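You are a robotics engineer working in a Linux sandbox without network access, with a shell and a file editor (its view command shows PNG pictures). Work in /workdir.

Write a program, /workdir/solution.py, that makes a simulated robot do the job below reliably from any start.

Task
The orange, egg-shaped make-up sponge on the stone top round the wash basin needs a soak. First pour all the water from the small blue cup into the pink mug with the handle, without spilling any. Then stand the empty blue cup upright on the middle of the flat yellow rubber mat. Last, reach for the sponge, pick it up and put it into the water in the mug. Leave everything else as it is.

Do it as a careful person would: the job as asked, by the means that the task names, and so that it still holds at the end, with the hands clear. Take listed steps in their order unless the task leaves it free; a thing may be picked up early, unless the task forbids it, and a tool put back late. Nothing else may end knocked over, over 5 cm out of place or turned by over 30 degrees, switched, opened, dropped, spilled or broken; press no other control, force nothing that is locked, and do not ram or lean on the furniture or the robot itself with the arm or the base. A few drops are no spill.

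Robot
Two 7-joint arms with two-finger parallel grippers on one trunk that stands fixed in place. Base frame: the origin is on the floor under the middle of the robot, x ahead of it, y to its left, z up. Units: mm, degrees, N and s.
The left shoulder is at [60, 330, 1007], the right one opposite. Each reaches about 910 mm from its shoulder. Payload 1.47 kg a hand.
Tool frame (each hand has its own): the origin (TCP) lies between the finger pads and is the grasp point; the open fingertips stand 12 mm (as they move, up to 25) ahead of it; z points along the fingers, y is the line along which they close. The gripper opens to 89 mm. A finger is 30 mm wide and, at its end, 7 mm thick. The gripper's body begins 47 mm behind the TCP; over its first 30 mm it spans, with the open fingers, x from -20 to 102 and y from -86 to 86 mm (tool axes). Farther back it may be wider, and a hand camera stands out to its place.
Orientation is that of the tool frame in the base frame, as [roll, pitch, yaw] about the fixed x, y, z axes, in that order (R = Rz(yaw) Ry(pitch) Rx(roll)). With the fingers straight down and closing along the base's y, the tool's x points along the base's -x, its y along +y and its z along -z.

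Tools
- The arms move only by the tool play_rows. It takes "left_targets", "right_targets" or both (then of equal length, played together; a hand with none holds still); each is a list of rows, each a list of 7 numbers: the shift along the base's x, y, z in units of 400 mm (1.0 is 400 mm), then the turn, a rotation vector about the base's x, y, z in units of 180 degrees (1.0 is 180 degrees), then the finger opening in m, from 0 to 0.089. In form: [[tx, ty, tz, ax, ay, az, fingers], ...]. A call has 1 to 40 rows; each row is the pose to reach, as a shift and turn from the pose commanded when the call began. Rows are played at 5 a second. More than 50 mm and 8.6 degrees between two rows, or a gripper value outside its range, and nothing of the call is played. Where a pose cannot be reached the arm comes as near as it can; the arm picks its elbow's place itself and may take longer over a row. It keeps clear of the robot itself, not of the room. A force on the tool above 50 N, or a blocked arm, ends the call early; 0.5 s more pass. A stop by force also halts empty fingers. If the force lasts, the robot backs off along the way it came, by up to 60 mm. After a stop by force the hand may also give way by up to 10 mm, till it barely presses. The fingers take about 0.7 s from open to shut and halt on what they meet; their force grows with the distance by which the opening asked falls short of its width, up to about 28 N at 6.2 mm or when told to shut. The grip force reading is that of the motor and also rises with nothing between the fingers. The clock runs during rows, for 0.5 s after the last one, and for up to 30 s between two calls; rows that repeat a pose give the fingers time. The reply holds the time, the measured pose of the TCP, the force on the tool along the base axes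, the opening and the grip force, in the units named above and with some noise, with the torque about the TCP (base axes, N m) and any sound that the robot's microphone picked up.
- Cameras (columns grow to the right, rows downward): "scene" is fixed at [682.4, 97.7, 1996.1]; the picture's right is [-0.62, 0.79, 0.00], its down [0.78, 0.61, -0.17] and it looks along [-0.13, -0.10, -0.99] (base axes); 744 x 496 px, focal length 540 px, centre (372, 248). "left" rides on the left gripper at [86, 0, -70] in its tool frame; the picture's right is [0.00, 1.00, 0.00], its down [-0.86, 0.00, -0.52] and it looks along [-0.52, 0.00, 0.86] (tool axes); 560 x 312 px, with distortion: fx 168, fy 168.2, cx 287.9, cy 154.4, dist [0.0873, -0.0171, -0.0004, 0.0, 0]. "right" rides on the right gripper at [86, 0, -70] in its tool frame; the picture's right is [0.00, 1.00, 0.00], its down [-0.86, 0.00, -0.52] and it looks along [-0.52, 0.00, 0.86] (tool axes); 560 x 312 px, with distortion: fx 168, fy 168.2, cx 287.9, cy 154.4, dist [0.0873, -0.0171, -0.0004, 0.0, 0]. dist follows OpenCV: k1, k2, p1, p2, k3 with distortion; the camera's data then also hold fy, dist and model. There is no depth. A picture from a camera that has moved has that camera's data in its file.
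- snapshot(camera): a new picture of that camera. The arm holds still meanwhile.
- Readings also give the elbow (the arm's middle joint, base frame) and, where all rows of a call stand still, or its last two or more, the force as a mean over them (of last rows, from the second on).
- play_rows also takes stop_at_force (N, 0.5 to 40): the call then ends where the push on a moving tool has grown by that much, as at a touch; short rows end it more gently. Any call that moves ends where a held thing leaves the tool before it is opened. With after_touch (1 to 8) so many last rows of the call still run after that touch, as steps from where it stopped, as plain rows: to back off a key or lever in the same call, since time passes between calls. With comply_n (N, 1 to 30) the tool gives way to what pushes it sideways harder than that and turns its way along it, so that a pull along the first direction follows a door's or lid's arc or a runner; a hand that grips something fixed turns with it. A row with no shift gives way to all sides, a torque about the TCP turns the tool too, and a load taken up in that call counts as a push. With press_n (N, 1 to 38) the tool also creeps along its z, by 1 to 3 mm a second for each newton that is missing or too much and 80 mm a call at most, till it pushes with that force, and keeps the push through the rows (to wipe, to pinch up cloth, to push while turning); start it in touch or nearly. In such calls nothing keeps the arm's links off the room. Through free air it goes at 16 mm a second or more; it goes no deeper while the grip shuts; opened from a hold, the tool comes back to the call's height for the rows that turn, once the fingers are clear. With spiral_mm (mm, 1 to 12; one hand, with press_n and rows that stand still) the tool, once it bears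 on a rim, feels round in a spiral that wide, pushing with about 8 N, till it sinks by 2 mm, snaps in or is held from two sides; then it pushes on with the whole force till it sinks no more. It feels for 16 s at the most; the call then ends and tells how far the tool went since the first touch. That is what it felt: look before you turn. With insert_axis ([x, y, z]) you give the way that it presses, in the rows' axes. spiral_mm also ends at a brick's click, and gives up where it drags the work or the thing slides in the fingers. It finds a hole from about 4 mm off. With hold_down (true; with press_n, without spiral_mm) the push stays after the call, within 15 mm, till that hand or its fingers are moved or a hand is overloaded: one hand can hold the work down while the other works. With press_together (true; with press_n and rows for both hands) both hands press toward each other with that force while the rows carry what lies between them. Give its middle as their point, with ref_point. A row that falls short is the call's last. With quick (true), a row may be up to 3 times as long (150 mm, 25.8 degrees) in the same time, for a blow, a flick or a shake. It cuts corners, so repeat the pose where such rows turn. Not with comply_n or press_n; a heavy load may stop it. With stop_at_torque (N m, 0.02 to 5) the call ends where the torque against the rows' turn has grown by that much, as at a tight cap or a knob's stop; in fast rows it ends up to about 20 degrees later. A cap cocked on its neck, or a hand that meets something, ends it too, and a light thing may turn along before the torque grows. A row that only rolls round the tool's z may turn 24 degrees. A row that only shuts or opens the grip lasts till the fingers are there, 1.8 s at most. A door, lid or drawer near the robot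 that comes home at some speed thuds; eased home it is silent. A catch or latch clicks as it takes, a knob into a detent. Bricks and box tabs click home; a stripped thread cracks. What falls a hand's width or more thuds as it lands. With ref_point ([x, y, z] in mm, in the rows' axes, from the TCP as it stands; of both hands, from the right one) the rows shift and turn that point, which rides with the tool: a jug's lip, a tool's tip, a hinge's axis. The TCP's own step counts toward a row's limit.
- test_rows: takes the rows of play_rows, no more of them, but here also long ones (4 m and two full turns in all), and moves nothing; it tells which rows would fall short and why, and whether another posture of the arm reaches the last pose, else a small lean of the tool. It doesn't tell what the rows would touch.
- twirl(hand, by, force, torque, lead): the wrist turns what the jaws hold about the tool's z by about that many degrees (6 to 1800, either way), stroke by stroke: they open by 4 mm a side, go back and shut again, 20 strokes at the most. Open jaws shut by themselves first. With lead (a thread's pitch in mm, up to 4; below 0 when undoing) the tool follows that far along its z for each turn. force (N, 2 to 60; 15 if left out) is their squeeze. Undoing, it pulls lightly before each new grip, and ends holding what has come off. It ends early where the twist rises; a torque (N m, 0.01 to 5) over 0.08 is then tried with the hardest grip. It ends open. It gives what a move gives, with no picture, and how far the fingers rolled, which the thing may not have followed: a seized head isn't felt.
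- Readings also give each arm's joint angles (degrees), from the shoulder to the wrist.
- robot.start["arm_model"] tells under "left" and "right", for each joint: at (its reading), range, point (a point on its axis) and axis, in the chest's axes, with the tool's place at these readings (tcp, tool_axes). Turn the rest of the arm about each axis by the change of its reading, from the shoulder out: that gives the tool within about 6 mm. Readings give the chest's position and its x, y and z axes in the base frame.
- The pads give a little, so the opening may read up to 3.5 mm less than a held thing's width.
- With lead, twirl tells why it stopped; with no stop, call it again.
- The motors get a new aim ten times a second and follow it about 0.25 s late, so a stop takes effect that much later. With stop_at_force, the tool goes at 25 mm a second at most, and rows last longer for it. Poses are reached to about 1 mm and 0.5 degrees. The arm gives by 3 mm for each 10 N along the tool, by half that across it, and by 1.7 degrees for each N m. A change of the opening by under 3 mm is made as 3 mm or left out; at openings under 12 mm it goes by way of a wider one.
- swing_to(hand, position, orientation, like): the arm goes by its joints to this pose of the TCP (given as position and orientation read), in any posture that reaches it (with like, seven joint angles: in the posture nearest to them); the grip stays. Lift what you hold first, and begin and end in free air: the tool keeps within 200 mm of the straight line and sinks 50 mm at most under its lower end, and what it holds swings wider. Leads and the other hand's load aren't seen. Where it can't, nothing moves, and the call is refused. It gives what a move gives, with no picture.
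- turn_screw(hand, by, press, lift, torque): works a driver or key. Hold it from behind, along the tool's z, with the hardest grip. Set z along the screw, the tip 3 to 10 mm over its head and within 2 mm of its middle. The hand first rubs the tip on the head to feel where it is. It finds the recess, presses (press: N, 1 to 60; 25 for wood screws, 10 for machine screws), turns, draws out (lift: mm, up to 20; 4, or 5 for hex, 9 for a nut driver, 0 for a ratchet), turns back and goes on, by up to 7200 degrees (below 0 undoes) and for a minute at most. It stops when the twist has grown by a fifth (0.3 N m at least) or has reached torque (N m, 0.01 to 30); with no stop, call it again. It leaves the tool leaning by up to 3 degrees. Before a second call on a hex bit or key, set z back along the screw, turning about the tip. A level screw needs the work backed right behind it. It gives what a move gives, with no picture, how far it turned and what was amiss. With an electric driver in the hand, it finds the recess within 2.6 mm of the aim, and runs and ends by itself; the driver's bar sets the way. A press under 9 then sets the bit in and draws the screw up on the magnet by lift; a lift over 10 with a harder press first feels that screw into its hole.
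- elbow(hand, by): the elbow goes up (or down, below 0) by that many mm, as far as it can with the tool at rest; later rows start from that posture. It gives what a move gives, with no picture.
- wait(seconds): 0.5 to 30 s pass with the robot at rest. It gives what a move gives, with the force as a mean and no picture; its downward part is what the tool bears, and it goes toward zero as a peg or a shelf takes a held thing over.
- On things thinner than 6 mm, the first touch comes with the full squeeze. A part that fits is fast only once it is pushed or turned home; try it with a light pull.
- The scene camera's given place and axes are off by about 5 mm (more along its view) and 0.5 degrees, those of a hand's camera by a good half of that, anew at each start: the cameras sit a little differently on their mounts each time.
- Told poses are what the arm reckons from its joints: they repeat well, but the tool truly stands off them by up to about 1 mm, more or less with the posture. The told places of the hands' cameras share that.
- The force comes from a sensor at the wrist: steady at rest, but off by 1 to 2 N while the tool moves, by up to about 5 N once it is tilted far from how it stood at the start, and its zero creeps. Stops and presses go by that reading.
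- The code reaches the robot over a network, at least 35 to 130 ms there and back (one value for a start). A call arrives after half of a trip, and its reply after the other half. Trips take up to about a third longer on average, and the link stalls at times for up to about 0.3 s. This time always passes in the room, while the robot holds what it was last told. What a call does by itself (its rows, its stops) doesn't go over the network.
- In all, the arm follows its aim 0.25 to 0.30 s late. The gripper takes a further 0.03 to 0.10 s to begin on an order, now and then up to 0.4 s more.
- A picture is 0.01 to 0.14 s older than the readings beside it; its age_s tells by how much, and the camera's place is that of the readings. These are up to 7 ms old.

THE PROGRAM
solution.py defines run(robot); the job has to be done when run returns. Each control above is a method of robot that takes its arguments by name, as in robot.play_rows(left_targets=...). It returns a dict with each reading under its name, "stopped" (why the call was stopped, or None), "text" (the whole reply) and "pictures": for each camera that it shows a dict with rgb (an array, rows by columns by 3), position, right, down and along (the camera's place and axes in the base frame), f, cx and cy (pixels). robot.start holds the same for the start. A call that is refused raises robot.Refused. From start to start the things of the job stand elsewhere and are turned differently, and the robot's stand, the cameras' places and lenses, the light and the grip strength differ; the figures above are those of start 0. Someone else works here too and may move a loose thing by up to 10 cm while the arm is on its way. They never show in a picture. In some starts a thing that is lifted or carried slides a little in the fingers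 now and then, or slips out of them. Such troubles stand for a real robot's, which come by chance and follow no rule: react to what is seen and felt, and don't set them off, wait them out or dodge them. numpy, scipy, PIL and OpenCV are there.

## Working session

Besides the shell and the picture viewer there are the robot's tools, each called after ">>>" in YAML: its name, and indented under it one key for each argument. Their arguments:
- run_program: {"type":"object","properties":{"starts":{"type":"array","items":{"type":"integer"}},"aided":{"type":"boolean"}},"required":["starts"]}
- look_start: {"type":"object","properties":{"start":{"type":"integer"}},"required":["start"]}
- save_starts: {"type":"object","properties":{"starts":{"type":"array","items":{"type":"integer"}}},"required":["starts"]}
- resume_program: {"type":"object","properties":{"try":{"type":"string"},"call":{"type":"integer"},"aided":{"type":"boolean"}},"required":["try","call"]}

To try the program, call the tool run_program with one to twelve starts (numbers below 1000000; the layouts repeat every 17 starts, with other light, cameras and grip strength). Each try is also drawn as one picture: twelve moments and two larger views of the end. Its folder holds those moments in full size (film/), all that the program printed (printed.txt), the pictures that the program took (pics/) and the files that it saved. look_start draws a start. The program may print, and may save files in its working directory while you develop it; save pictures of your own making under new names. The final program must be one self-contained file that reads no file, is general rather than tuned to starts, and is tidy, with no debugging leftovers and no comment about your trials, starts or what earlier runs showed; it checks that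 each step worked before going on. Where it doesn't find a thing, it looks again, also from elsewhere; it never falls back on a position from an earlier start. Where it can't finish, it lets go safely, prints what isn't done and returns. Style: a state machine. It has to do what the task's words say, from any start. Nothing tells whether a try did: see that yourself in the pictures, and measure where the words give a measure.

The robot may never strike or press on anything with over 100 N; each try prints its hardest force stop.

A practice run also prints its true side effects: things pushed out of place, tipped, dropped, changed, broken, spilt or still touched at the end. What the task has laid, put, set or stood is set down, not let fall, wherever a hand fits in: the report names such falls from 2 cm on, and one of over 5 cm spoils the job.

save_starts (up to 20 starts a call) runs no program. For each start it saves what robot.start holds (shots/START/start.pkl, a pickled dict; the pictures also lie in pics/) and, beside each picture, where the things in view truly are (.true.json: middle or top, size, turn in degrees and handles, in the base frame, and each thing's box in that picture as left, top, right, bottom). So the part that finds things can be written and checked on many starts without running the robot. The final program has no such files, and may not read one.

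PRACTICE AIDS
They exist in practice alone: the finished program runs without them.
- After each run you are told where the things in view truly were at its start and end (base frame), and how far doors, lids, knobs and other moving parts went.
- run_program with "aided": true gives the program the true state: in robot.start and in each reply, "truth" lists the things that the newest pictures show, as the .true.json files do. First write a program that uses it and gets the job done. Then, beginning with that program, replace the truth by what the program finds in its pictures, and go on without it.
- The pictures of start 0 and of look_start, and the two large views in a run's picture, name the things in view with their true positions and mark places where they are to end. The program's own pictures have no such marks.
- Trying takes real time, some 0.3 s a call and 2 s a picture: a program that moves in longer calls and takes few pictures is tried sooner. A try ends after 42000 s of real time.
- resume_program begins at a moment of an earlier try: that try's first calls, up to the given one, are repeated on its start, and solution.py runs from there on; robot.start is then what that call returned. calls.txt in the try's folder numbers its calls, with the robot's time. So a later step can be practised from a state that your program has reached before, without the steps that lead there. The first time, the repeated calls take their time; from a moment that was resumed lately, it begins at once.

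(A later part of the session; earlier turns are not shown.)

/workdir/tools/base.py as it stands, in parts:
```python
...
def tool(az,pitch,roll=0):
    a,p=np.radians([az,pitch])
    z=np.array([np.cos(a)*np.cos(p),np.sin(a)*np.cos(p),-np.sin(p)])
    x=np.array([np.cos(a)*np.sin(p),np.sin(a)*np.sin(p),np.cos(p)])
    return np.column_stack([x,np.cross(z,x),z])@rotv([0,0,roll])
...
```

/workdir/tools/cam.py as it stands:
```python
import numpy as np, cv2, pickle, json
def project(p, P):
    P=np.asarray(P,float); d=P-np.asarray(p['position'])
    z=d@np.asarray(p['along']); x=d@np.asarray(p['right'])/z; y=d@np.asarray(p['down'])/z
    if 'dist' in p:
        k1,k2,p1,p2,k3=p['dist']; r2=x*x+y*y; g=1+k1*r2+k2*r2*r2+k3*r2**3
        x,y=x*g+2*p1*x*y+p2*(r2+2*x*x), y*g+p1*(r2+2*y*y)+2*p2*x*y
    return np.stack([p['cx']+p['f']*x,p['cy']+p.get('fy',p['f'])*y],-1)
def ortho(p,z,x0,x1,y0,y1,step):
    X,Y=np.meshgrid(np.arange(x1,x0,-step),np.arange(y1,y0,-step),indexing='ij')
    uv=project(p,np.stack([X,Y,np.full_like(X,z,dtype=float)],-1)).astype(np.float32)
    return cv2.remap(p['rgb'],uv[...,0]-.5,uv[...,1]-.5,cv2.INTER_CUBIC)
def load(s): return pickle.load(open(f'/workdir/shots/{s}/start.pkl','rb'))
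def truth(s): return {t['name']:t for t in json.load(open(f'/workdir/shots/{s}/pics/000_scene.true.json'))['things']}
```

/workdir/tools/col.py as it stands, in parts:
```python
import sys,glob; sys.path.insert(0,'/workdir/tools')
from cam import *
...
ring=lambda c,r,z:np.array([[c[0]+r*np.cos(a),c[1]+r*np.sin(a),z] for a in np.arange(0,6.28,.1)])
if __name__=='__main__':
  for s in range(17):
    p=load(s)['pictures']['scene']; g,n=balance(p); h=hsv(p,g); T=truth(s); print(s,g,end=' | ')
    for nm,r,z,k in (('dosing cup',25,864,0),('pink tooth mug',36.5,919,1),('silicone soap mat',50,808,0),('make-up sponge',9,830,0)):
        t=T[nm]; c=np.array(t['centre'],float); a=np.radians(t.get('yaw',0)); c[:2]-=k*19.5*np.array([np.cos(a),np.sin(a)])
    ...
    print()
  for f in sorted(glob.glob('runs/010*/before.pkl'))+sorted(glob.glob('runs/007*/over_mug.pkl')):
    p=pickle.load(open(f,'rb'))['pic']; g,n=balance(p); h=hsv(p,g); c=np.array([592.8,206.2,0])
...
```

View /workdir/view/a.png

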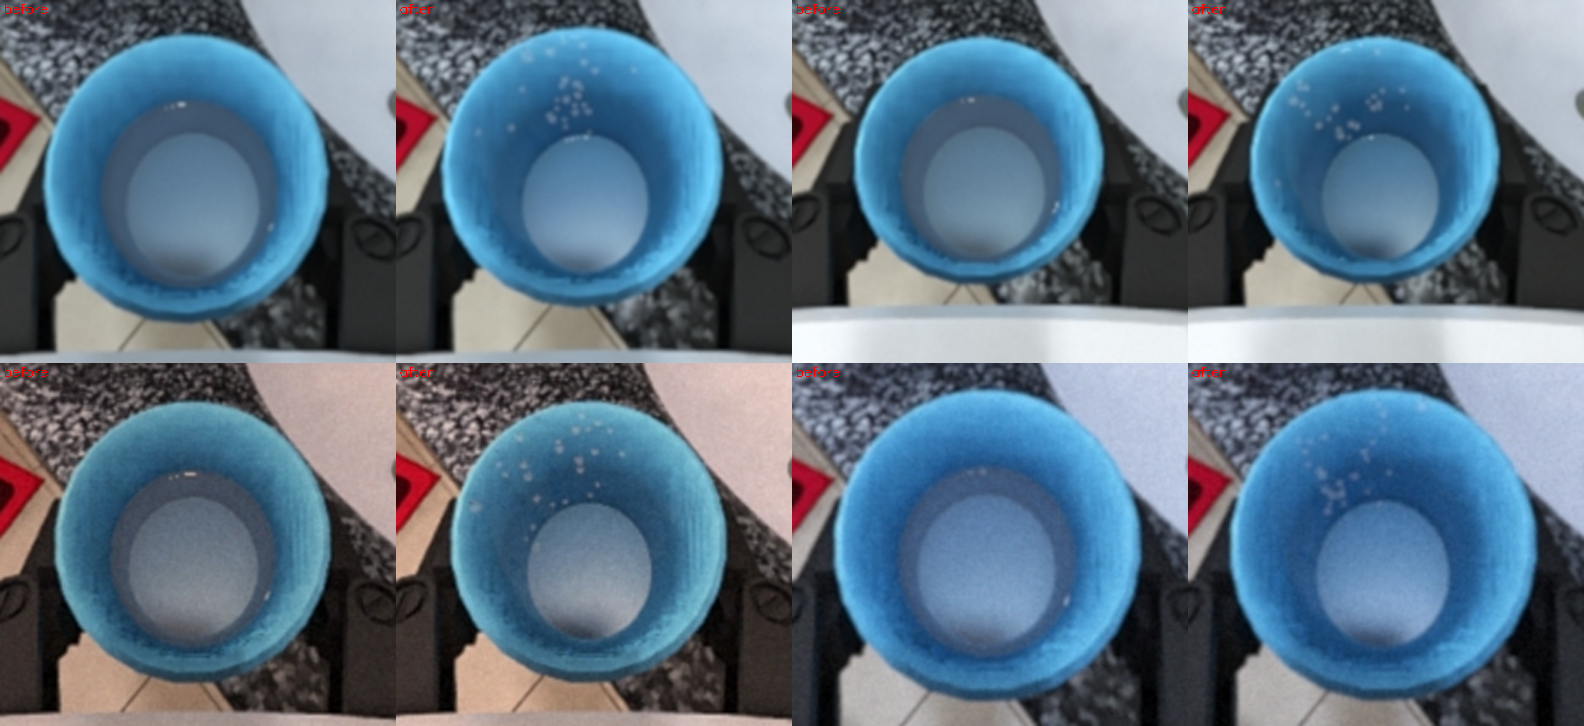

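```bash
mkdir -p /workdir/src && cd /workdir && cat > src/a_head.py <<'E'
"""Pour the blue cup into the pink mug, stand the cup on the yellow mat, soak the sponge.

The scene camera finds the things roughly and the hand cameras find them exactly, each
time just before a hand acts on them. Lengths are in mm, angles in degrees.
"""
import itertools
from collections import namedtuple

import cv2
import numpy as np
from scipy.optimize import least_squares
from scipy.spatial.transform import Rotation

TOP = 804.0                                  # height of the stone top
AREA = ((450.0, 1100.0), (-620.0, 540.0))    # x and y that are searched, short of the mirror
UP = np.array([0.0, 0.0, 1.0])

Pose = namedtuple("Pose", "point axes")


# ---------------------------------------------------------------- geometry

def turn(vector):
    """Rotation matrix of a rotation vector in degrees."""
    return Rotation.from_rotvec(vector, degrees=True).as_matrix()


def turn_between(first, second):
    """Rotation vector in degrees that takes the first axes to the second."""
    return Rotation.from_matrix(second @ first.T).as_rotvec(degrees=True)


def level(heading):
    """Horizontal unit vector(s) with this heading."""
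    angle = np.radians(heading)
    return np.stack([np.cos(angle), np.sin(angle), np.zeros_like(angle)], -1)


def heading_of(vector):
    return np.degrees(np.arctan2(vector[..., 1], vector[..., 0]))


def apart(first, second):
    """Horizontal distance between two points."""
    return float(np.hypot(*(first - second)[:2]))


def at_height(point, height):
    return np.array([point[0], point[1], height])


def tool_axes(heading, pitch):
    """Fingers pointing this far below the horizontal, closing level, the camera on top."""
    return turn(UP * heading) @ turn([0, 90 + pitch, 0]) @ turn(UP * 180)


def between(first, second, shares):
    """Poses at these shares of the straight way from one pose to another."""
    shift, swing = second.point - first.point, turn_between(first.axes, second.axes)
    return [Pose(first.point + k * shift, turn(k * swing) @ first.axes) for k in shares]

E
cat > src/b_vision.py <<'E'

# ---------------------------------------------------------------- vision

Colour = namedtuple("Colour", "hue hue_width saturation")
Place = namedtuple("Place", "point yaw score")   # point: the middle of the thing's foot


def ramp(values, zero, one):
    return np.clip((values - zero) / (one - zero), 0, 1)


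class View:
    """A picture with its camera model, white-balanced on the grey top."""

    def __init__(self, picture):
        self.eye = np.array(picture["position"], float)
        self.axes = np.array([picture[key] for key in ("right", "down", "along")], float)
        self.focal = np.array([picture["f"], picture.get("fy", picture["f"])], float)
        self.centre = np.array([picture["cx"], picture["cy"]], float) - 0.5
        self.lens = np.array(picture.get("dist", [0] * 5), float)
        rgb = cv2.GaussianBlur(np.asarray(picture["rgb"], np.float32), (0, 0), 0.7)
        self.hsv = cv2.cvtColor(rgb / self._colour_cast(rgb), cv2.COLOR_RGB2HSV)

    def _colour_cast(self, rgb):
        smooth = cv2.GaussianBlur(rgb, (0, 0), 2)
        grey = self.sample(smooth, self._grid(8, TOP, margin=70)).reshape(-1, 3)
        grey = grey[(grey.min(1) > 30) & (grey.max(1) < 245)]
        grey = grey[grey.min(1) > 0.55 * grey.max(1)]
        if len(grey) < 50:
            return np.ones(3, np.float32)
        return np.median(grey / grey[:, 1:2], axis=0).astype(np.float32)

    @staticmethod
    def _grid(step, height, margin=0):
        x, y = np.meshgrid(*(np.arange(a + margin, b - margin, step) for a, b in AREA))
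        return np.stack([x, y, np.full_like(x, height)], -1)

    def pixels(self, points):
        """Where points lie in the picture; far outside it if the lens can't show them."""
        local = (points - self.eye) @ self.axes.T
        flat = local[..., :2] / np.maximum(local[..., 2:], 1e-3)
        square = np.sum(flat ** 2, -1, keepdims=True)
        k1, k2, _, _, k3 = self.lens
        bent = flat * (1 + square * (k1 + square * (k2 + square * k3)))
        return np.where(square < 4.5, self.centre + self.focal * bent, -100)

    def rays(self, pixels):
        matrix = np.diag([*self.focal, 1.0])
        matrix[:2, 2] = self.centre
        flat = cv2.undistortPoints(pixels.reshape(-1, 1, 2).astype(float), matrix, self.lens)
        return np.c_[flat[:, 0], np.ones(len(flat))] @ self.axes

    def sample(self, image, points):
        """The image's values at a table of points (rows, columns, xyz); 0 outside it."""
        return cv2.remap(image, self.pixels(points).astype(np.float32), None, cv2.INTER_LINEAR)

    def mask(self, colour):
        """How well each pixel has this colour, from 0 to 1."""
        hue, saturation, value = cv2.split(self.hsv)
        off = np.abs((hue - colour.hue + 180) % 360 - 180)
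        faint, low, high, strong = colour.saturation
        return (ramp(off, 1.4 * colour.hue_width, colour.hue_width) * ramp(value, 25, 45)
                * ramp(saturation, faint, low) * ramp(saturation, strong, high))

    def find(self, thing, base=TOP, near=None, within=160):
        """The best match of the thing's outline, standing at this height, or None."""
        mask = self.mask(thing.colour)
        grid = self._grid(3, base + thing.height / 2)
        patches = (self.sample(mask, grid) > 0.5).astype(np.uint8)
        _, _, stats, middles = cv2.connectedComponentsWithStats(patches)
        seeds = [at_height(grid[int(row), int(column)], base)
                 for size, (column, row) in sorted(zip(stats[1:, 4], middles[1:].tolist()))
                 if size >= thing.least_patch]
        if near is not None:
            seeds = [seed for seed in seeds if apart(seed, near) < within + 60]
        places = [self._fit(mask, thing, seed) for seed in seeds[-12:]]
        places = [place for place in places if place.score >= thing.least_score
                  and (near is None or apart(place.point, near) < within)]
        return max(places, key=lambda place: place.score, default=None)

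    def _fit(self, mask, thing, point):
        """Slide and turn the outline, in ever finer steps, onto the edges of the mask."""
        pixel = np.linalg.norm(point - self.eye) / self.focal[0]
        step, count, yaw, yaw_step = thing.step, thing.steps, 0.0, thing.yaw_step
        yaw_count = int(90 / yaw_step) if yaw_step else 0
        while step > 0.3:
            shifts = step * np.arange(-count, count + 1)
            turns = yaw_step * np.arange(-yaw_count, yaw_count + 1)
            trials = np.array(list(itertools.product(shifts, shifts, turns)))
            points, yaws = point + trials * [1, 1, 0], yaw + trials[:, 2]
            inside, outside = thing.outline(points, yaws, self.eye, max(step, 1.8 * pixel))
            scores = np.mean(self.sample(mask, inside) * (1 - self.sample(mask, outside)), 1)
            good = scores >= 0.99 * scores.max()
            best = np.argmax(scores)
            point, yaw = points[best], yaws[best]
            step, yaw_step, count, yaw_count = step / 2, yaw_step / 2, 3, min(yaw_count, 3)
        return Place(points[good].mean(0), yaws[good].mean(), float(scores[best]))


class Vessel:
    """A tapered cup or mug; with a bore, its inside has another colour than its rim."""

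    step, steps, yaw_step, least_patch = 4.0, 15, 0, 12

    def __init__(self, name, colour, radius, foot, height, least_score, bore=None):
        self.name, self.colour, self.least_score = name, colour, least_score
        self.radius, self.foot, self.height, self.bore = radius, foot, height, bore

    def radius_at(self, share):
        return self.foot + (self.radius - self.foot) * share

    def outline(self, points, _, eye, gap):
        """Points just inside and just outside the edges that the eye sees."""
        away = points - eye
        cone = self.radius_at(-away[:, 2:] / self.height)
        side = np.degrees(np.arccos(np.clip(-cone / np.hypot(away[:, :1], away[:, 1:2]), -1, 1)))
        walls = np.linspace(0.15, 0.9, 6)
        open_view = side < 150
        angles = np.hstack([side * np.linspace(-1, 1, 28),
                            np.where(open_view, side + 0 * walls, 160 * walls),
                            np.where(open_view, -side + 0 * walls, -160 * walls),
                            180 + (180 - side) * np.linspace(-0.8, 0.8, 6)])
        shares = np.hstack([np.ones((len(points), 28)), np.where(open_view, walls, 1),
                            np.where(open_view, walls, 1), np.where(side < 180, np.zeros(6), 1)])
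        outward = level(heading_of(away)[:, None] + angles)
        edge = (points[:, None] + outward * self.radius_at(shares)[..., None]
                + UP * self.height * shares[..., None])
        if self.bore is None:
            return edge - gap * outward, edge + gap * outward
        half = (self.radius - self.bore) / 2
        ring = level(np.arange(0, 360, 12.0))
        mouth = points[:, None] + UP * self.height + self.bore * ring
        return (np.hstack([edge - half * outward, mouth + half * ring]),
                np.hstack([edge + gap * outward, mouth - gap * ring]))


class Mat:
    name, colour = "yellow mat", Colour(50, 9, (0.35, 0.5, 0.8, 0.9))
    size, height = np.array([188.0, 145.0]), 4.0
    step, steps, yaw_step, least_patch, least_score = 8.0, 7, 6.0, 400, 0.4

    def outline(self, points, yaws, _, gap):
        along = np.linspace(-0.9, 0.9, 14)
        normals = np.repeat([[1, 0], [-1, 0], [0, 1], [0, -1]], len(along), 0)
        edge = (normals + normals[:, ::-1] * np.tile(along, 4)[:, None]) * self.size / 2
        axes = np.stack([level(yaws), level(yaws + 90)], 1)
        middle = points[:, None] + UP * self.height
        gap = max(gap, 4)
        return middle + (edge - gap * normals) @ axes, middle + (edge + gap * normals) @ axes


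class Sponge:
    name, colour = "sponge", Colour(22, 8, (0.24, 0.34, 0.62, 0.75))
    half_axes, height = np.array([23.0, 18.0, 17.5]), 34.0
    step, steps, yaw_step, least_patch, least_score = 3.0, 4, 15.0, 30, 0.55

    def outline(self, points, yaws, eye, gap):
        middle = points + UP * self.height / 2
        axes = np.stack([level(yaws), level(yaws + 90), np.broadcast_to(UP, points.shape)], 1)
        sight = np.einsum("nij,nj->ni", axes, eye - middle) / self.half_axes
        first = np.cross(sight, [1, 0, 0])
        second = np.cross(sight, first)
        frame = np.stack([first, second], 1)
        frame /= np.linalg.norm(frame, axis=2, keepdims=True)
        edge = (level(np.arange(0, 360, 10.0))[:, :2] @ frame * self.half_axes) @ axes
        outward = edge / np.linalg.norm(edge, axis=2, keepdims=True)
        edge += middle[:, None]
        return edge - gap * outward, edge + gap * outward


CUP = Vessel("blue cup", Colour(198, 11, (0.25, 0.42, 1.0, 1.1)), 28.5, 21.0, 60.0, 0.5)
MUG = Vessel("pink mug", Colour(3, 18, (0.07, 0.15, 0.32, 0.42)), 39.0, 28.0, 115.0, 0.35, 35.0)
MAT = Mat()
SPONGE = Sponge()

E
cat > tools/vtest.py <<'E'
import sys,glob,time; sys.path.insert(0,'/workdir/tools')
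from cam import *
exec(open('/workdir/src/a_head.py').read()+open('/workdir/src/b_vision.py').read())
np.set_printoptions(precision=1,suppress=True,linewidth=200)
NM={'dosing cup':CUP,'pink tooth mug':MUG,'silicone soap mat':MAT,'make-up sponge':SPONGE}
def foot(t):
    c=np.array(t['centre'],float)
    if 'mug' in t['name']: c-=19.5*level(t['yaw'])
    return c
def report(v,T,names=NM):
    for n in names:
        t0=time.time(); p=v.find(NM[n])
        print(n.split()[-1],'None' if p is None else '%s s%.2f y%4.0f'%((p.point-foot(T[n]))[:2],p.score,p.yaw),'%.1fs'%(time.time()-t0),end=' | ')
    print()
if __name__=='__main__':
  for s in range(17):
    print(s,end=' '); report(View(load(s)['pictures']['scene']),truth(s))
  T=truth(0)
  for f in sorted(glob.glob('runs/010*/before.pkl'))+sorted(glob.glob('runs/007*/sp_[fn]*.pkl'))+['runs/003_start0/%s.pkl'%n for n in 'cup_far cup_near cup_in mug_far mat_near placed sp_far sp_near'.split()]:
    print(f[5:-4],end=' '); report(View(pickle.load(open(f,'rb'))['pic']),T)
E
python3 -c "
exec(open('/workdir/src/a_head.py').read()); import sys; sys.path.insert(0,'tools'); from base import tool
print(np.abs(tool(20,30)-tool_axes(20,30)).max())"; python3 tools/vtest.py
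```

```text
2.7755575615628914e-16
0 cup [-10.1   3.1] s0.61 y   0 0.1s | mug [-14.   -3.9] s0.79 y   0 0.1s | mat [-17.6   1. ] s0.75 y -89 0.3s | sponge [-18.   -4.4] s0.87 y -68 0.1s | 
1 cup [ 4.2 -2.6] s0.70 y   0 0.1s | mug [ 2.5 -0.9] s0.72 y   0 0.1s | mat [-8.9 -3. ] s0.72 y -89 0.1s | sponge [ 8.9 -7.1] s0.70 y  40 0.0s | 
2 cup [ 7.3 -6.6] s0.76 y   0 0.0s | mug [ 6.8 -5. ] s0.69 y   0 0.1s | mat [ 7.4 -6.4] s0.73 y -90 0.2s | sponge [ 2.9 -8.6] s0.69 y -56 0.1s | 
3 cup [8.  4.8] s0.77 y   0 0.0s | mug [7.4 5.6] s0.70 y   0 0.2s | mat [6.  6.4] s0.79 y -91 0.1s | sponge [7.7 9.2] s0.87 y  71 0.1s | 
4 cup [9.9 5.3] s0.81 y   0 0.0s | mug [8.5 9.5] s0.68 y   0 0.1s | mat [1.9 5.9] s0.71 y -88 0.1s | sponge [17.7  7.5] s0.76 y -88 0.1s | 
5 cup [-0.2 12.8] s0.75 y   0 0.0s | mug [ 0.1 10.5] s0.71 y   0 0.1s | mat [-4.7  8.3] s0.70 y  -3 0.2s | sponge [ 0.4 10.8] s0.81 y -25 0.1s | 
6 cup [  7.8 -12.8] s0.62 y   0 0.1s | mug [  5.6 -12.2] s0.70 y   0 0.1s | mat [ 10.7 -18.1] s0.56 y  61 0.1s | sponge [  5.5 -14.7] s0.84 y   4 0.0s | 
7 cup [  1.3 -15.1] s0.88 y   0 0.0s | mug [ -1.8 -15.3] s0.69 y   0 0.1s | mat [ -9.  -13.9] s0.73 y -90 0.1s | sponge [  4.2 -21.2] s0.73 y  49 0.0s | 
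8 cup [-2.5  4.4] s0.57 y   0 0.0s | mug [-3.3  8. ] s0.58 y   0 0.1s | mat [-11.1   7.2] s0.74 y -82 0.2s | sponge [-0.   5.3] s0.76 y  41 0.1s | 
9 cup [5.5 9. ] s0.88 y   0 0.0s | mug [2.2 7.8] s0.69 y   0 0.1s | mat [5.5 7.2] s0.65 y  29 0.1s | sponge [10.1 11.3] s0.74 y -88 0.1s | 
10 cup [3.9 3.7] s0.60 y   0 0.1s | mug [0.8 5.9] s0.64 y   0 0.1s | mat [10.3  6. ] s0.75 y -84 0.2s | sponge [-0.3 10.3] s0.71 y  28 0.1s | 
11 cup [ 4.7 -4.3] s0.64 y   0 0.0s | mug [ 1.9 -1.5] s0.78 y   0 0.1s | mat [-7.8  1.4] s0.74 y  86 0.1s | sponge [ 2.2 -8.1] s0.74 y -20 0.0s | 
12 cup [ 5.5 -6.5] s0.70 y   0 0.0s | mug [ 2.2 -0.5] s0.73 y   0 0.1s | mat [-2.6 -6.6] s0.72 y -89 0.2s | sponge [ 4.1 -1.2] s0.84 y  40 0.0s | 
13 cup [ 1.5 -4.1] s0.73 y   0 0.0s | mug [-1.7 -3.5] s0.67 y   0 0.1s | mat [ 2.9 -1.2] s0.75 y -90 0.1s | sponge [ 0.7 -9.2] s0.74 y  39 0.1s | 
14 cup [-4.8 -8.5] s0.57 y   0 0.0s | mug [ 3.  -1.2] s0.70 y   0 0.1s | mat [ 4.  -0.3] s0.74 y -90 0.1s | sponge [ 2.6 -9.1] s0.76 y -31 0.1s | 
15 cup [2.5 5.8] s0.69 y   0 0.0s | mug [-2.1  9.5] s0.68 y   0 0.1s | mat [ 2.9 14. ] s0.74 y  -5 0.2s | sponge [ 3.5 14.3] s0.70 y -73 0.0s | 
16 cup [-7.2  1.2] s0.81 y   0 0.0s | mug [-10.4   1.5] s0.67 y   0 0.1s | mat [-17.8   2.9] s0.66 y -89 0.1s | sponge [-9.1 -0.2] s0.87 y -74 0.1s | 
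010_start0/before cup None 0.0s | mug [-5.5 -4. ] s0.60 y   0 0.0s | mat None 0.0s | sponge None 0.0s | 
010_start102/before cup None 0.0s | mug [-3.5 -5. ] s0.64 y   0 0.0s | mat None 0.0s | sponge None 0.0s | 
010_start119/before cup None 0.0s | mug [ 3.9 16.5] s0.44 y   0 0.0s | mat None 0.0s | sponge None 0.0s | 
010_start136/before cup None 0.0s | mug [-5. -9.] s0.59 y   0 0.0s | mat None 0.0s | sponge None 0.0s | 
010_start153/before cup None 0.0s | mug [ -3.5 -10. ] s0.61 y   0 0.0s | mat None 0.0s | sponge None 0.0s | 
010_start17/before cup None 0.0s | mug [ 2.7 11.8] s0.41 y   0 0.0s | mat None 0.0s | sponge None 0.0s | 
010_start34/before cup None 0.0s | mug [-3.   0.8] s0.47 y   0 0.1s | mat None 0.0s | sponge None 0.0s | 
010_start51/before cup None 0.0s | mug [-2.4 -4.6] s0.59 y   0 0.0s | mat None 0.0s | sponge None 0.0s | 
010_start68/before cup None 0.0s | mug [-2.8 -1.5] s0.37 y   0 0.1s | mat None 0.0s | sponge None 0.0s | 
010_start85/before cup None 0.1s | mug [8.5 7.4] s0.41 y   0 0.0s | mat None 0.0s | sponge None 0.0s | 
007_start102/sp_far cup [11.5 49.3] s0.71 y   0 0.0s | mug None 0.0s | mat None 0.0s | sponge [2.1 7.4] s0.61 y -64 0.0s | 
007_start102/sp_near cup None 0.0s | mug None 0.1s | mat None 0.0s | sponge [0.8 9. ] s0.59 y -54 0.0s | 
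007_start136/sp_far cup [  2.  -12.8] s0.90 y   0 0.0s | mug None 0.1s | mat [ 6.3 65.4] s0.52 y -90 0.1s | sponge [7.5 4.8] s0.72 y -48 0.0s | 
007_start136/sp_near cup None 0.0s | mug None 0.0s | mat None 0.0s | sponge [6.4 5.4] s0.69 y -36 0.0s | 
007_start17/sp_far cup [ 6.4 12.5] s0.87 y   0 0.0s | mug None 0.0s | mat None 0.0s | sponge [ 2.8 -2.2] s0.84 y -78 0.0s | 
007_start17/sp_near cup None 0.0s | mug None 0.0s | mat None 0.0s | sponge [2.7 1.8] s0.74 y -50 0.0s | 
007_start34/sp_far cup [ 0.8 11.6] s0.92 y   0 0.0s | mug None 0.0s | mat None 0.0s | sponge [1.6 4.7] s0.66 y -68 0.0s | 
007_start34/sp_near cup None 0.0s | mug None 0.0s | mat None 0.0s | sponge [0.6 6.6] s0.70 y -48 0.0s | 
003_start0/cup_far cup [-5.  -1.4] s0.74 y   0 0.0s | mug [-2.5 -1.2] s0.67 y   0 0.1s | mat [-18.3  29.9] s0.43 y  -0 0.1s | sponge [ 4.4 -3.2] s0.55 y -98 0.0s | 
003_start0/cup_near cup [-4.5 -0.2] s0.82 y   0 0.0s | mug None 0.0s | mat None 0.0s | sponge None 0.0s | 
003_start0/cup_in cup [-2.5  0.5] s0.91 y   0 0.0s | mug None 0.0s | mat None 0.0s | sponge [-1.6 -3.6] s1.00 y  75 0.0s | 
003_start0/mug_far cup None 0.0s | mug [-2.6 -0. ] s0.54 y   0 0.1s | mat None 0.0s | sponge [-5.5 -3.2] s0.96 y -54 0.0s | 
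003_start0/mat_near cup None 0.0s | mug None 0.0s | mat None 0.1s | sponge None 0.0s | 
003_start0/placed cup [  75.8 -306. ] s0.72 y   0 0.0s | mug None 0.1s | mat [-2.3  1.7] s0.62 y -91 0.1s | sponge None 0.0s | 
003_start0/sp_far cup None 0.0s | mug None 0.1s | mat None 0.0s | sponge [ 2.5 -5.1] s0.67 y  36 0.0s | 
003_start0/sp_near cup None 0.0s | mug None 0.1s | mat None 0.0s | sponge [ 2.6 -6.5] s0.61 y  41 0.0s | 
```

```bash
cd /workdir && cat > tools/ov.py <<'E'
import sys; sys.path.insert(0,'/workdir/tools')
from vtest import *
from PIL import Image
def loadpic(f):
    if f.endswith('pkl'): return pickle.load(open(f,'rb'))['pic']
    p=json.load(open(f[:-4]+'.json')); p['rgb']=np.array(Image.open(f).convert('RGB')); return p
def overlay(p,thing,place=None,true=None,size=300,base=TOP):
    v=View(p); place=place or v.find(thing,base)
    if place is None: place=Place(at_height(true,base),0,0)
    a,b=thing.outline(place.point[None],np.array([place.yaw]),v.eye,0.01); e=v.pixels(b)[0]
    c=(e.max(0)+e.min(0))/2; r=(e.max(0)-e.min(0)).max()*.65+4; k=size/(2*r)
    M=np.array([[k,0,size/2-k*c[0]],[0,k,size/2-k*c[1]]])
    im=cv2.warpAffine(p['rgb'],M,(size,size),flags=cv2.INTER_CUBIC)
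    m=cv2.warpAffine((v.mask(thing.colour)*255).astype(np.uint8),M,(size,size),flags=cv2.INTER_LINEAR); m=np.dstack([m]*3)
    for q in e@M[:,:2].T+M[:,2]:
        for i in (im,m): cv2.circle(i,tuple(np.round(q).astype(int).tolist()),2,(0,255,0),-1)
    return np.vstack([im,m])
def save(ims,cols=6):
    while len(ims)%cols: ims.append(ims[0]*0)
    Image.fromarray(np.vstack([np.hstack(ims[i:i+cols]) for i in range(0,len(ims),cols)])).save('/workdir/view/a.png')
if __name__=='__main__':
    D={'cup':CUP,'mug':MUG,'mat':MAT,'sp':SPONGE}
    save([overlay(loadpic(a.split(':')[1]),D[a.split(':')[0]],true=np.array([600,0,0]),size=250) for a in sys.argv[1:]])
E
python3 tools/ov.py mug:runs/010_start{0,119,153,85}/before.pkl mug:runs/003_start0/cup_far.pkl cup:runs/003_start0/{cup_far,cup_near,placed}.pkl sp:runs/007_start{102,136,17}/sp_near.pkl mat:runs/003_start0/placed.pkl
```

```text
(no output)
```

View /workdir/view/a.png

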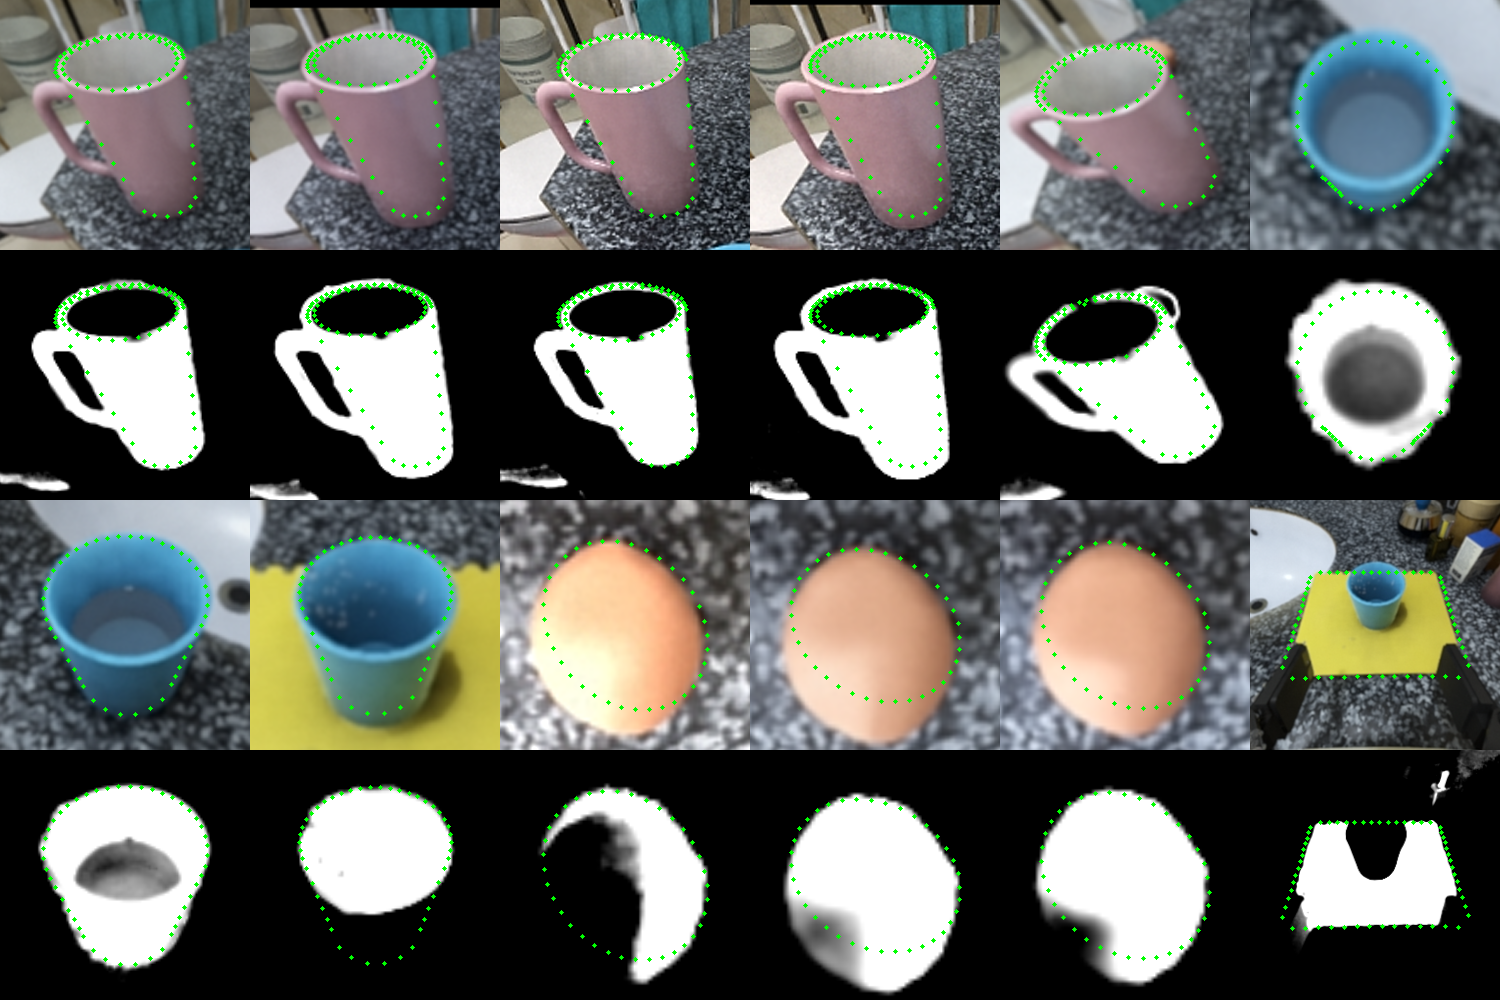

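```bash
cd /workdir && python3 - <<'E'
import re
s=open('src/b_vision.py').read()
s=s.replace('''            scores = np.mean(self.sample(mask, inside) * (1 - self.sample(mask, outside)), 1)
            good = scores >= 0.99 * scores.max()
            best''','''            scores = np.mean(self.sample(mask, inside) - self.sample(mask, outside), 1)
            best''').replace("return Place(points[good].mean(0), yaws[good].mean(), float(scores[best]))","return Place(point, yaw, float(scores[best]))")
s=s.replace('''        step, count, yaw, yaw_step =''','''        mask = cv2.GaussianBlur(mask, (0, 0), 1.3 / pixel)
        step, count, yaw, yaw_step =''').replace("max(step, 1.8 * pixel)","max(step, 1.5 * pixel, 2)")
s=s.replace("Colour(198, 11, (0.25, 0.42, 1.0, 1.1))","Colour(186, 21, (0.22, 0.38, 1.0, 1.1))")
s=s.replace("Colour(22, 8, (0.24, 0.34, 0.62, 0.75))","Colour(28, 15, (0.2, 0.3, 0.62, 0.75))")
open('src/b_vision.py','w').write(s)
E
cat > tools/dims.py <<'E'
import sys; sys.path.insert(0,'/workdir/tools')
from ov import *
from scipy.optimize import minimize
import copy
for s in range(17):
    t=truth(s)['make-up sponge']; c=np.array(t['corners']); print(s,t['top_z'],t['centre'][2],np.linalg.norm(c[0]-c[2]).round(),np.linalg.norm(c[1]-c[3]).round(),end=' ; ')
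print()
def fit(f,thing,names):
    v=View(loadpic(f)); th=copy.copy(thing); th.least_score=.1; p=v.find(th)
    pix=np.linalg.norm(p.point-v.eye)/v.focal[0]; m=cv2.GaussianBlur(v.mask(th.colour),(0,0),1.3/pix)
    def cost(x):
        if thing is SPONGE: th.half_axes=np.array([x[3],x[4],18])
        else:
            for n,k in zip(names,x[3:]): setattr(th,n,k)
        a,b=th.outline(p.point[None]+[x[0],x[1],0],np.array([p.yaw+3*x[2]]),v.eye,2)
        return -np.mean(v.sample(m,a)-v.sample(m,b))
    x0=np.r_[0,0,0,[25,20] if thing is SPONGE else [getattr(th,n) for n in names]]
    for k in range(3):
        r=minimize(cost,x0,method='Nelder-Mead',options=dict(initial_simplex=np.vstack([x0,x0+2*np.eye(len(x0))]),xatol=.05)); x0=r.x
    t=truth(0)[[k for k in NM if NM[k] is thing][0]]
    print(f,'err',(p.point+[x0[0],x0[1],0]-foot(t))[:2],'yaw %.0f'%(p.yaw+3*x0[2]),x0[3:],'%.2f'%-r.fun)
for f in sorted(glob.glob('runs/010*/before.pkl'))+['runs/003_start0/cup_far.pkl']: fit(f,MUG,['radius','foot','bore'])
for f in ['runs/003_start0/cup_%s.pkl'%n for n in ('far','near','in')]: fit(f,CUP,['radius','foot'])
for f in sorted(glob.glob('runs/00[37]*/sp_[fn]*.pkl')): fit(f,SPONGE,[])
E
python3 tools/dims.py
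```

```text
0 838.0 821.0 43.0 47.0 ; 1 838.0 821.0 43.0 48.0 ; 2 838.0 821.0 47.0 44.0 ; 3 838.0 821.0 48.0 43.0 ; 4 838.0 821.0 48.0 42.0 ; 5 838.0 821.0 43.0 48.0 ; 6 838.0 821.0 48.0 42.0 ; 7 838.0 821.0 43.0 47.0 ; 8 838.0 821.0 43.0 48.0 ; 9 838.0 821.0 48.0 43.0 ; 10 838.0 821.0 43.0 48.0 ; 11 838.0 821.0 43.0 47.0 ; 12 838.0 821.0 47.0 42.0 ; 13 838.0 821.0 43.0 47.0 ; 14 838.0 821.0 43.0 47.0 ; 15 838.0 821.0 48.0 43.0 ; 16 838.0 821.0 43.0 48.0 ; 
runs/010_start0/before.pkl err [-5.3 -4.3] yaw -11 [51.6 35.2 22.3] 0.85
runs/010_start102/before.pkl err [-3.3 -5.7] yaw -26 [51.3 36.6 22.7] 0.83
runs/010_start119/before.pkl err [ 2.4 16.1] yaw -52 [74.4 60.4  5.7] 0.96
runs/010_start136/before.pkl err [-5.2 -9.1] yaw 6 [51.4 34.7 21.8] 0.81
runs/010_start153/before.pkl err [ -4.4 -10.8] yaw 0 [46.9 33.1 24. ] 0.91
runs/010_start17/before.pkl err [2.2 9. ] yaw -56 [52.5 44.4 27.6] 0.89
runs/010_start34/before.pkl err [-4.7 -2.2] yaw -29 [52.3 37.5 25.1] 0.76
runs/010_start51/before.pkl err [-2.8 -5.3] yaw 11 [50.6 35.2 22.6] 0.83
runs/010_start68/before.pkl err [-1.6 -2.7] yaw -39 [53.  36.2 25. ] 0.64
runs/010_start85/before.pkl err [5.6 7.6] yaw -30 [53.7 44.4 26.6] 0.91
runs/003_start0/cup_far.pkl err [-2.8 -2.2] yaw 18 [80.2 47.3 -4.4] 0.94
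runs/003_start0/cup_far.pkl err [-3.8  0.6] yaw -16 [31.2 25.1] 0.78
runs/003_start0/cup_near.pkl err [-4.1 -0.1] yaw -3 [29.5 24.1] 0.84
runs/003_start0/cup_in.pkl err [-2.4  1. ] yaw -0 [29.4 22.2] 0.96
runs/003_start0/sp_far.pkl err [-0.9  0.6] yaw 23 [23.8 26.5] 0.80
runs/003_start0/sp_near.pkl err [-184.7 -332.1] yaw -76 [26.1 11.4] 0.46
runs/007_start102/sp_far.pkl err [0.4 5.7] yaw -76 [25.7 19.3] 0.64
runs/007_start102/sp_near.pkl err [0.1 6.6] yaw -74 [25.4 19.4] 0.63
runs/007_start136/sp_far.pkl err [5.9 0.7] yaw -77 [27.1 20.5] 0.78
runs/007_start136/sp_near.pkl err [ 5.1 -0.8] yaw -79 [27.7 21.8] 0.83
runs/007_start17/sp_far.pkl err [-206.1 -453. ] yaw 87 [20.3 17.5] 0.45
runs/007_start17/sp_near.pkl err [ 1.7 -1.5] yaw -77 [25.6 20.3] 0.79
runs/007_start34/sp_far.pkl err [0.1 3.4] yaw -77 [26.4 19.5] 0.70
runs/007_start34/sp_near.pkl err [0.4 6.9] yaw -48 [23.4 18. ] 0.62
```

```bash
cd /workdir && cat > src/b_vision.py <<'E'

# ---------------------------------------------------------------- vision

Colour = namedtuple("Colour", "hue hue_width faintest strongest glare")
Place = namedtuple("Place", "point yaw score")   # point: the middle of the thing's foot


def ramp(values, zero, one):
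    return np.clip((values - zero) / (one - zero), 0, 1)


def grid_over_top(step, height, margin=0):
    x, y = np.meshgrid(*(np.arange(low + margin, high - margin, step) for low, high in AREA))
    return np.stack([x, y, np.full_like(x, height)], -1)


class View:
    """A picture with its camera model, white-balanced on the grey top."""

    def __init__(self, picture, eye_shift=0.0):
        self.eye = np.array(picture["position"], float) + eye_shift
        self.axes = np.array([picture[key] for key in ("right", "down", "along")], float)
        self.focal = np.array([picture["f"], picture.get("fy", picture["f"])], float)
        self.centre = np.array([picture["cx"], picture["cy"]], float) - 0.5
        self.lens = np.array(picture.get("dist", [0] * 5), float)
        rgb = cv2.GaussianBlur(np.asarray(picture["rgb"], np.float32), (0, 0), 0.7)
        self.hue, self.saturation, self.value = cv2.split(
            cv2.cvtColor(rgb / self._colour_cast(rgb), cv2.COLOR_RGB2HSV))
        self.saturation[rgb.min(2) > 225] = 0
        self.glare = ramp(rgb[..., 0], 240, 250)

    def _colour_cast(self, rgb):
        smooth = cv2.GaussianBlur(rgb, (0, 0), 2)
        grey = self.sample(smooth, grid_over_top(8, TOP, margin=70)).reshape(-1, 3)
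        grey = grey[(grey.min(1) > np.maximum(30, 0.55 * grey.max(1))) & (grey.max(1) < 245)]
        if len(grey) < 50:
            return np.ones(3, np.float32)
        return np.median(grey / grey[:, 1:2], axis=0).astype(np.float32)

    def pixels(self, points):
        """Where points lie in the picture; outside it if the lens can't show them."""
        local = (points - self.eye) @ self.axes.T
        flat = local[..., :2] / np.maximum(local[..., 2:], 1e-3)
        square = np.sum(flat ** 2, -1, keepdims=True)
        k1, k2, _, _, k3 = self.lens
        bent = flat * (1 + square * (k1 + square * (k2 + square * k3)))
        return np.where(square < 4.5, self.centre + self.focal * bent, -100)

    def sample(self, image, points):
        """The image's values at a table of points (rows, columns, xyz); 0 outside it."""
        return cv2.remap(image, self.pixels(points).astype(np.float32), None, cv2.INTER_LINEAR)

    def _tint(self, colour):
        """Whether each pixel may have this colour. Overexposed red shifts towards yellow."""
        off = (self.hue - colour.hue + 180) % 360 - 180
        off = np.maximum(-off, off - colour.glare * self.glare)
        return (ramp(off, 1.4 * colour.hue_width, colour.hue_width) * ramp(self.value, 20, 40)
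                * ramp(self.saturation, colour.strongest + 0.1, colour.strongest))

    def mask(self, colour):
        """How surely each pixel has this colour, from 0 to 1."""
        return self._tint(colour) * ramp(self.saturation, 0.6 * colour.faintest, colour.faintest)

    def chroma(self, colour):
        """How much of this colour each pixel has: blur doesn't shift this image's edges."""
        return self._tint(colour) * self.saturation * self.value

    def find(self, thing, base=TOP, near=None, within=160):
        """The best match of the thing's outline, standing at this height, or None."""
        mask = self.mask(thing.colour)
        grid = grid_over_top(3, base + thing.height / 2)
        patches = (self.sample(mask, grid) > 0.5).astype(np.uint8)
        _, _, stats, middles = cv2.connectedComponentsWithStats(patches)
        seeds = [at_height(grid[int(row), int(column)], base)
                 for size, (column, row) in sorted(zip(stats[1:, 4], middles[1:].tolist()))
                 if size >= thing.least_patch]
        if near is not None:
            seeds = [seed for seed in seeds if apart(seed, near) < within + 60]
        places = [self._match(mask, thing, seed) for seed in seeds[-12:]]
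        places = [place for place in places if place.score >= thing.least_score
                  and (near is None or apart(place.point, near) < within)]
        if not places:
            return None
        point, yaw, score = max(places, key=lambda place: place.score)

        def outline(change):
            edge, outward = thing.outline(point[None] + [*change[:2], 0], yaw + change[2:], self.eye)
            return edge[0], outward[0]

        change = self.fit_edges(thing.colour, outline, np.zeros(3), [20, 20, 30])
        return Place(point + [*change[:2], 0], yaw + change[2], score)

    def _match(self, mask, thing, seed):
        """Slide and turn the outline round the seed till it encloses the most colour."""
        gap = max(3.0, 1.8 * np.linalg.norm(seed - self.eye) / self.focal[0])
        shifts = np.linspace(-thing.span, thing.span, thing.trials)
        trials = np.array(list(itertools.product(shifts, shifts, thing.yaws)))
        points = seed + trials * [1, 1, 0]
        edge, outward = thing.outline(points, trials[:, 2], self.eye)
        scores = np.mean(self.sample(mask, edge - min(gap, thing.border) * outward)
                         - self.sample(mask, edge + max(gap, thing.border) * outward), 1)
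        best = np.argmax(scores)
        return Place(points[best], trials[best, 2], float(scores[best]))

    def fit_edges(self, colour, outline, guess, leeway):
        """The values, near the guess, for which outline(values) lies on the colour's edges."""
        image, values = self.chroma(colour), np.array(guess, float)
        for reach in (9, 6, 4, 4):
            edge, outward = outline(values)
            offsets = np.linspace(-reach, reach, 41)
            profile = self.sample(image, edge[:, None] + offsets[:, None] * outward[:, None])
            fall = profile[:, :-6] - profile[:, 6:]
            weight = ramp(fall.max(1), 0, np.percentile(fall.max(1), 60) + 1e-3)
            target = self.pixels(edge + offsets[fall.argmax(1) + 3, None] * outward)
            across = self.pixels(edge + outward) - self.pixels(edge)
            across /= np.linalg.norm(across, axis=1, keepdims=True) + 1e-9

            def misfit(trial):
                miss = np.sum((self.pixels(outline(trial)[0]) - target) * across, 1)
                return np.r_[weight * miss, (trial - guess) / leeway]

            values = least_squares(misfit, values, loss="cauchy", f_scale=1.5, max_nfev=15).x
        return values


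class Vessel:
    """A tapered cup or mug; with a bore, its inside has another colour than its rim."""

    span, trials, yaws, least_patch, border = 60, 35, [0.0], 12, 2.5

    def __init__(self, name, colour, radius, foot, height, least_score, bore=None):
        self.name, self.colour, self.least_score = name, colour, least_score
        self.radius, self.foot, self.height, self.bore = radius, foot, height, bore

    def radius_at(self, share):
        return self.foot + (self.radius - self.foot) * share

    def outline(self, points, _, eye):
        """For each place, the edges that the eye sees and their outward directions."""
        away = points - eye
        cone = self.radius_at(-away[:, 2:] / self.height)
        side = np.degrees(np.arccos(np.clip(-cone / np.hypot(away[:, :1], away[:, 1:2]), -1, 1)))
        wall = np.linspace(0.15, 0.9, 6)
        wall_shows = side < 150
        wall_angles = np.where(wall_shows, side, 160 * wall)
        wall_shares = np.where(wall_shows, wall, 1)
        angles = np.hstack([side * np.linspace(-1, 1, 28), wall_angles, -wall_angles,
                            180 + (180 - side) * np.linspace(-0.8, 0.8, 6)])
        shares = np.hstack([np.ones((len(points), 28)), wall_shares, wall_shares,
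                            np.where(side < 180, np.zeros(6), 1)])[..., None]
        outward = level(heading_of(away)[:, None] + angles)
        edge = points[:, None] + outward * self.radius_at(shares) + UP * self.height * shares
        if self.bore is None:
            return edge, outward
        inward = np.broadcast_to(level(np.arange(0, 360, 12.0)), (len(points), 30, 3))
        mouth = points[:, None] + UP * self.height - self.bore * inward
        return np.hstack([edge, mouth]), np.hstack([outward, inward])


class Mat:
    name, colour = "yellow mat", Colour(50, 9, 0.45, 0.8, 10)
    size, height = np.array([190.0, 146.0]), 4.0
    span, trials, yaws, border = 56, 15, np.arange(0, 180, 6.0), 8
    least_patch, least_score = 400, 0.45

    def outline(self, points, yaws, _):
        along = np.linspace(-0.9, 0.9, 14)
        outward = np.repeat([[1, 0], [-1, 0], [0, 1], [0, -1]], len(along), 0)
        edge = (outward + outward[:, ::-1] * np.tile(along, 4)[:, None]) * self.size / 2
        axes = np.stack([level(yaws), level(yaws + 90)], 1)
        return points[:, None] + UP * self.height + edge @ axes, outward @ axes


class Sponge:
    name, colour = "sponge", Colour(22, 8, 0.3, 0.65, 30)
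    half_axes, height = np.array([25.0, 19.5, 18.0]), 34.0
    span, trials, yaws, border = 15, 11, np.arange(0, 180, 15.0), 4
    least_patch, least_score = 30, 0.55

    def outline(self, points, yaws, eye):
        middle = points + UP * self.height / 2
        axes = np.stack([level(yaws), level(yaws + 90), np.broadcast_to(UP, points.shape)], 1)
        sight = np.einsum("nij,nj->ni", axes, eye - middle) / self.half_axes
        across = np.cross(sight, [1, 0, 0])
        frame = np.stack([across, np.cross(sight, across)], 1)
        frame /= np.linalg.norm(frame, axis=2, keepdims=True)
        edge = (level(np.arange(0, 360, 10.0))[:, :2] @ frame * self.half_axes) @ axes
        return middle[:, None] + edge, edge / np.linalg.norm(edge, axis=2, keepdims=True)


CUP = Vessel("blue cup", Colour(186, 21, 0.38, 1.0, 0), 28.5, 22.0, 60.0, 0.45)
MUG = Vessel("pink mug", Colour(3, 18, 0.14, 0.33, 0), 39.0, 31.0, 115.0, 0.35, bore=35.0)
MAT = Mat()
SPONGE = Sponge()

E
sed -i 's/a,b=thing.outline(place.point\[None\],np.array(\[place.yaw\]),v.eye,0.01); e=v.pixels(b)\[0\]/a,b=thing.outline(place.point[None],np.array([place.yaw]),v.eye); e=v.pixels(a)[0]/; s/(v.mask(thing.colour)\*255)/(np.clip(v.chroma(thing.colour)\/np.percentile(v.sample(v.chroma(thing.colour),a-2.5*b),90).clip(1),0,1)*255)/' tools/ov.py
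cat > tools/dims.py <<'E'
import sys; sys.path.insert(0,'/workdir/tools')
from ov import *
import copy
def fit(f,thing,names):
    v=View(loadpic(f)); th=copy.copy(thing); t=truth(0)[[k for k in NM if NM[k] is thing][0]]; p=v.find(th,near=foot(t))
    if p is None: print(f,'none'); return
    def outline(x):
        if thing is SPONGE: th.half_axes=np.array([x[4],x[5],x[5]-1])
        else:
            for n,k in zip(names,x[4:]): setattr(th,n,k)
        a,b=th.outline(p.point[None]+x[:3],p.yaw+x[3:4],v.eye); return a[0],b[0]
    x0=np.r_[0,0,0,0,[25,20] if thing is SPONGE else [getattr(th,n) for n in names]]
    x=v.fit_edges(th.colour,outline,x0,np.r_[20,20,20 if thing is MUG else .1,30,[20]*(len(x0)-4)])
    print(f,'find',(p.point-foot(t))[:2],'%.2f'%p.score,'free',np.r_[(p.point+x[:3]-foot(t))[:2],x[2]],'yaw %.0f %.0f'%(p.yaw,p.yaw+x[3]),x[4:])
for f in sorted(glob.glob('runs/010*/before.pkl'))+['runs/003_start0/cup_far.pkl']: fit(f,MUG,['radius','foot','bore'])
for f in ['runs/003_start0/cup_%s.pkl'%n for n in ('far','near','in')]: fit(f,CUP,['radius','foot'])
for f in sorted(glob.glob('runs/00[37]*/sp_[fn]*.pkl')): fit(f,SPONGE,[])
E
python3 tools/dims.py; python3 tools/ov.py mug:runs/010_start{0,119,153,85}/before.pkl mug:runs/003_start0/cup_far.pkl cup:runs/003_start0/{cup_far,cup_near,placed}.pkl sp:runs/007_start{102,136,17}/sp_near.pkl mat:runs/003_start0/placed.pkl
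```

```text
runs/010_start0/before.pkl find [-3.8 -0.9] 0.61 free [-1.7  2.8 -2.3] yaw 0 0 [40.6 37.2 34.1]
runs/010_start102/before.pkl find [-2.4 -4.5] 0.65 free [ 1.5  3.6 -3.4] yaw 0 0 [40.9 37.7 35.1]
runs/010_start119/before.pkl find [ 3.5 15. ] 0.37 free [-0.2  9.3  2.9] yaw 0 0 [41.4 37.1 35.1]
runs/010_start136/before.pkl find [-3. -5.] 0.56 free [-0.4  0.2 -3. ] yaw 0 0 [40.3 37.  34. ]
runs/010_start153/before.pkl find [-1.3 -6.8] 0.57 free [ 3.2  4.7 -6.3] yaw 0 0 [40.4 37.1 34.7]
runs/010_start17/before.pkl find [2.1 8.3] 0.39 free [0.4 4.1 2.5] yaw 0 -0 [41.3 38.  35.2]
runs/010_start34/before.pkl find [-4.  -0.1] 0.46 free [-4.  -0.7  0.8] yaw 0 -0 [40.  35.4 33.7]
runs/010_start51/before.pkl find [-0.2 -0.4] 0.61 free [ 2.7  6.  -3.9] yaw 0 0 [40.7 36.7 33.6]
runs/010_start68/before.pkl find [-2.8 -2.9] 0.37 free [-0.3  0.8 -0.2] yaw 0 0 [40.2 36.2 38.3]
runs/010_start85/before.pkl find [4.4 7.6] 0.36 free [2.3 0.1 3.7] yaw 0 -0 [40.9 37.8 35.2]
runs/003_start0/cup_far.pkl find [-2.3  0.3] 0.74 free [-0.8  4.8 -3.6] yaw 0 0 [41.7 37.7 34.1]
runs/003_start0/cup_far.pkl find [-3.5  0.1] 0.69 free [-2.9  0.5  0. ] yaw 0 -0 [29.9 23. ]
runs/003_start0/cup_near.pkl find [-3.5 -0.3] 0.91 free [-3.2 -0.1  0. ] yaw 0 -0 [29.1 23.4]
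runs/003_start0/cup_in.pkl find [-2.   0.8] 0.98 free [-1.8  0.8  0. ] yaw 0 0 [29. 22.]
runs/003_start0/sp_far.pkl find [-2.3  0.2] 0.78 free [1.9 0.5 0. ] yaw 104 90 [34.1 35. ]
runs/003_start0/sp_near.pkl find [-5.6  5.6] 0.70 free [-2.7 -0.3  0. ] yaw 2 109 [36.5 38. ]
runs/007_start102/sp_far.pkl find [-0.6  5.1] 0.80 free [-1.3  4.6  0. ] yaw 101 9 [22.4 25.1]
runs/007_start102/sp_near.pkl find [-1.2  5.5] 0.78 free [-2.9  4.   0. ] yaw 105 115 [43.8 36.5]
runs/007_start136/sp_far.pkl find [5.2 0.6] 0.94 free [4.2 0.2 0. ] yaw 105 156 [31.5 27.1]
runs/007_start136/sp_near.pkl find [5.4 0.6] 0.89 free [6.6 7.7 0. ] yaw 109 119 [48.5 34.4]
runs/007_start17/sp_far.pkl find [ 1.7 -3.1] 0.99 free [ 1.6 -3.1 -0. ] yaw 106 130 [24.3 21.6]
runs/007_start17/sp_near.pkl find [ 1.1 -2.6] 0.95 free [ 2.6 -1.9  0. ] yaw 114 166 [30.3 22.8]
runs/007_start34/sp_far.pkl find [-1.2  2.9] 0.87 free [-2.   2.6  0. ] yaw 106 148 [27.7 26.7]
runs/007_start34/sp_near.pkl find [-1.4  3.2] 0.88 free [1.9 5.7 0. ] yaw 108 112 [25.2 28.9]
```

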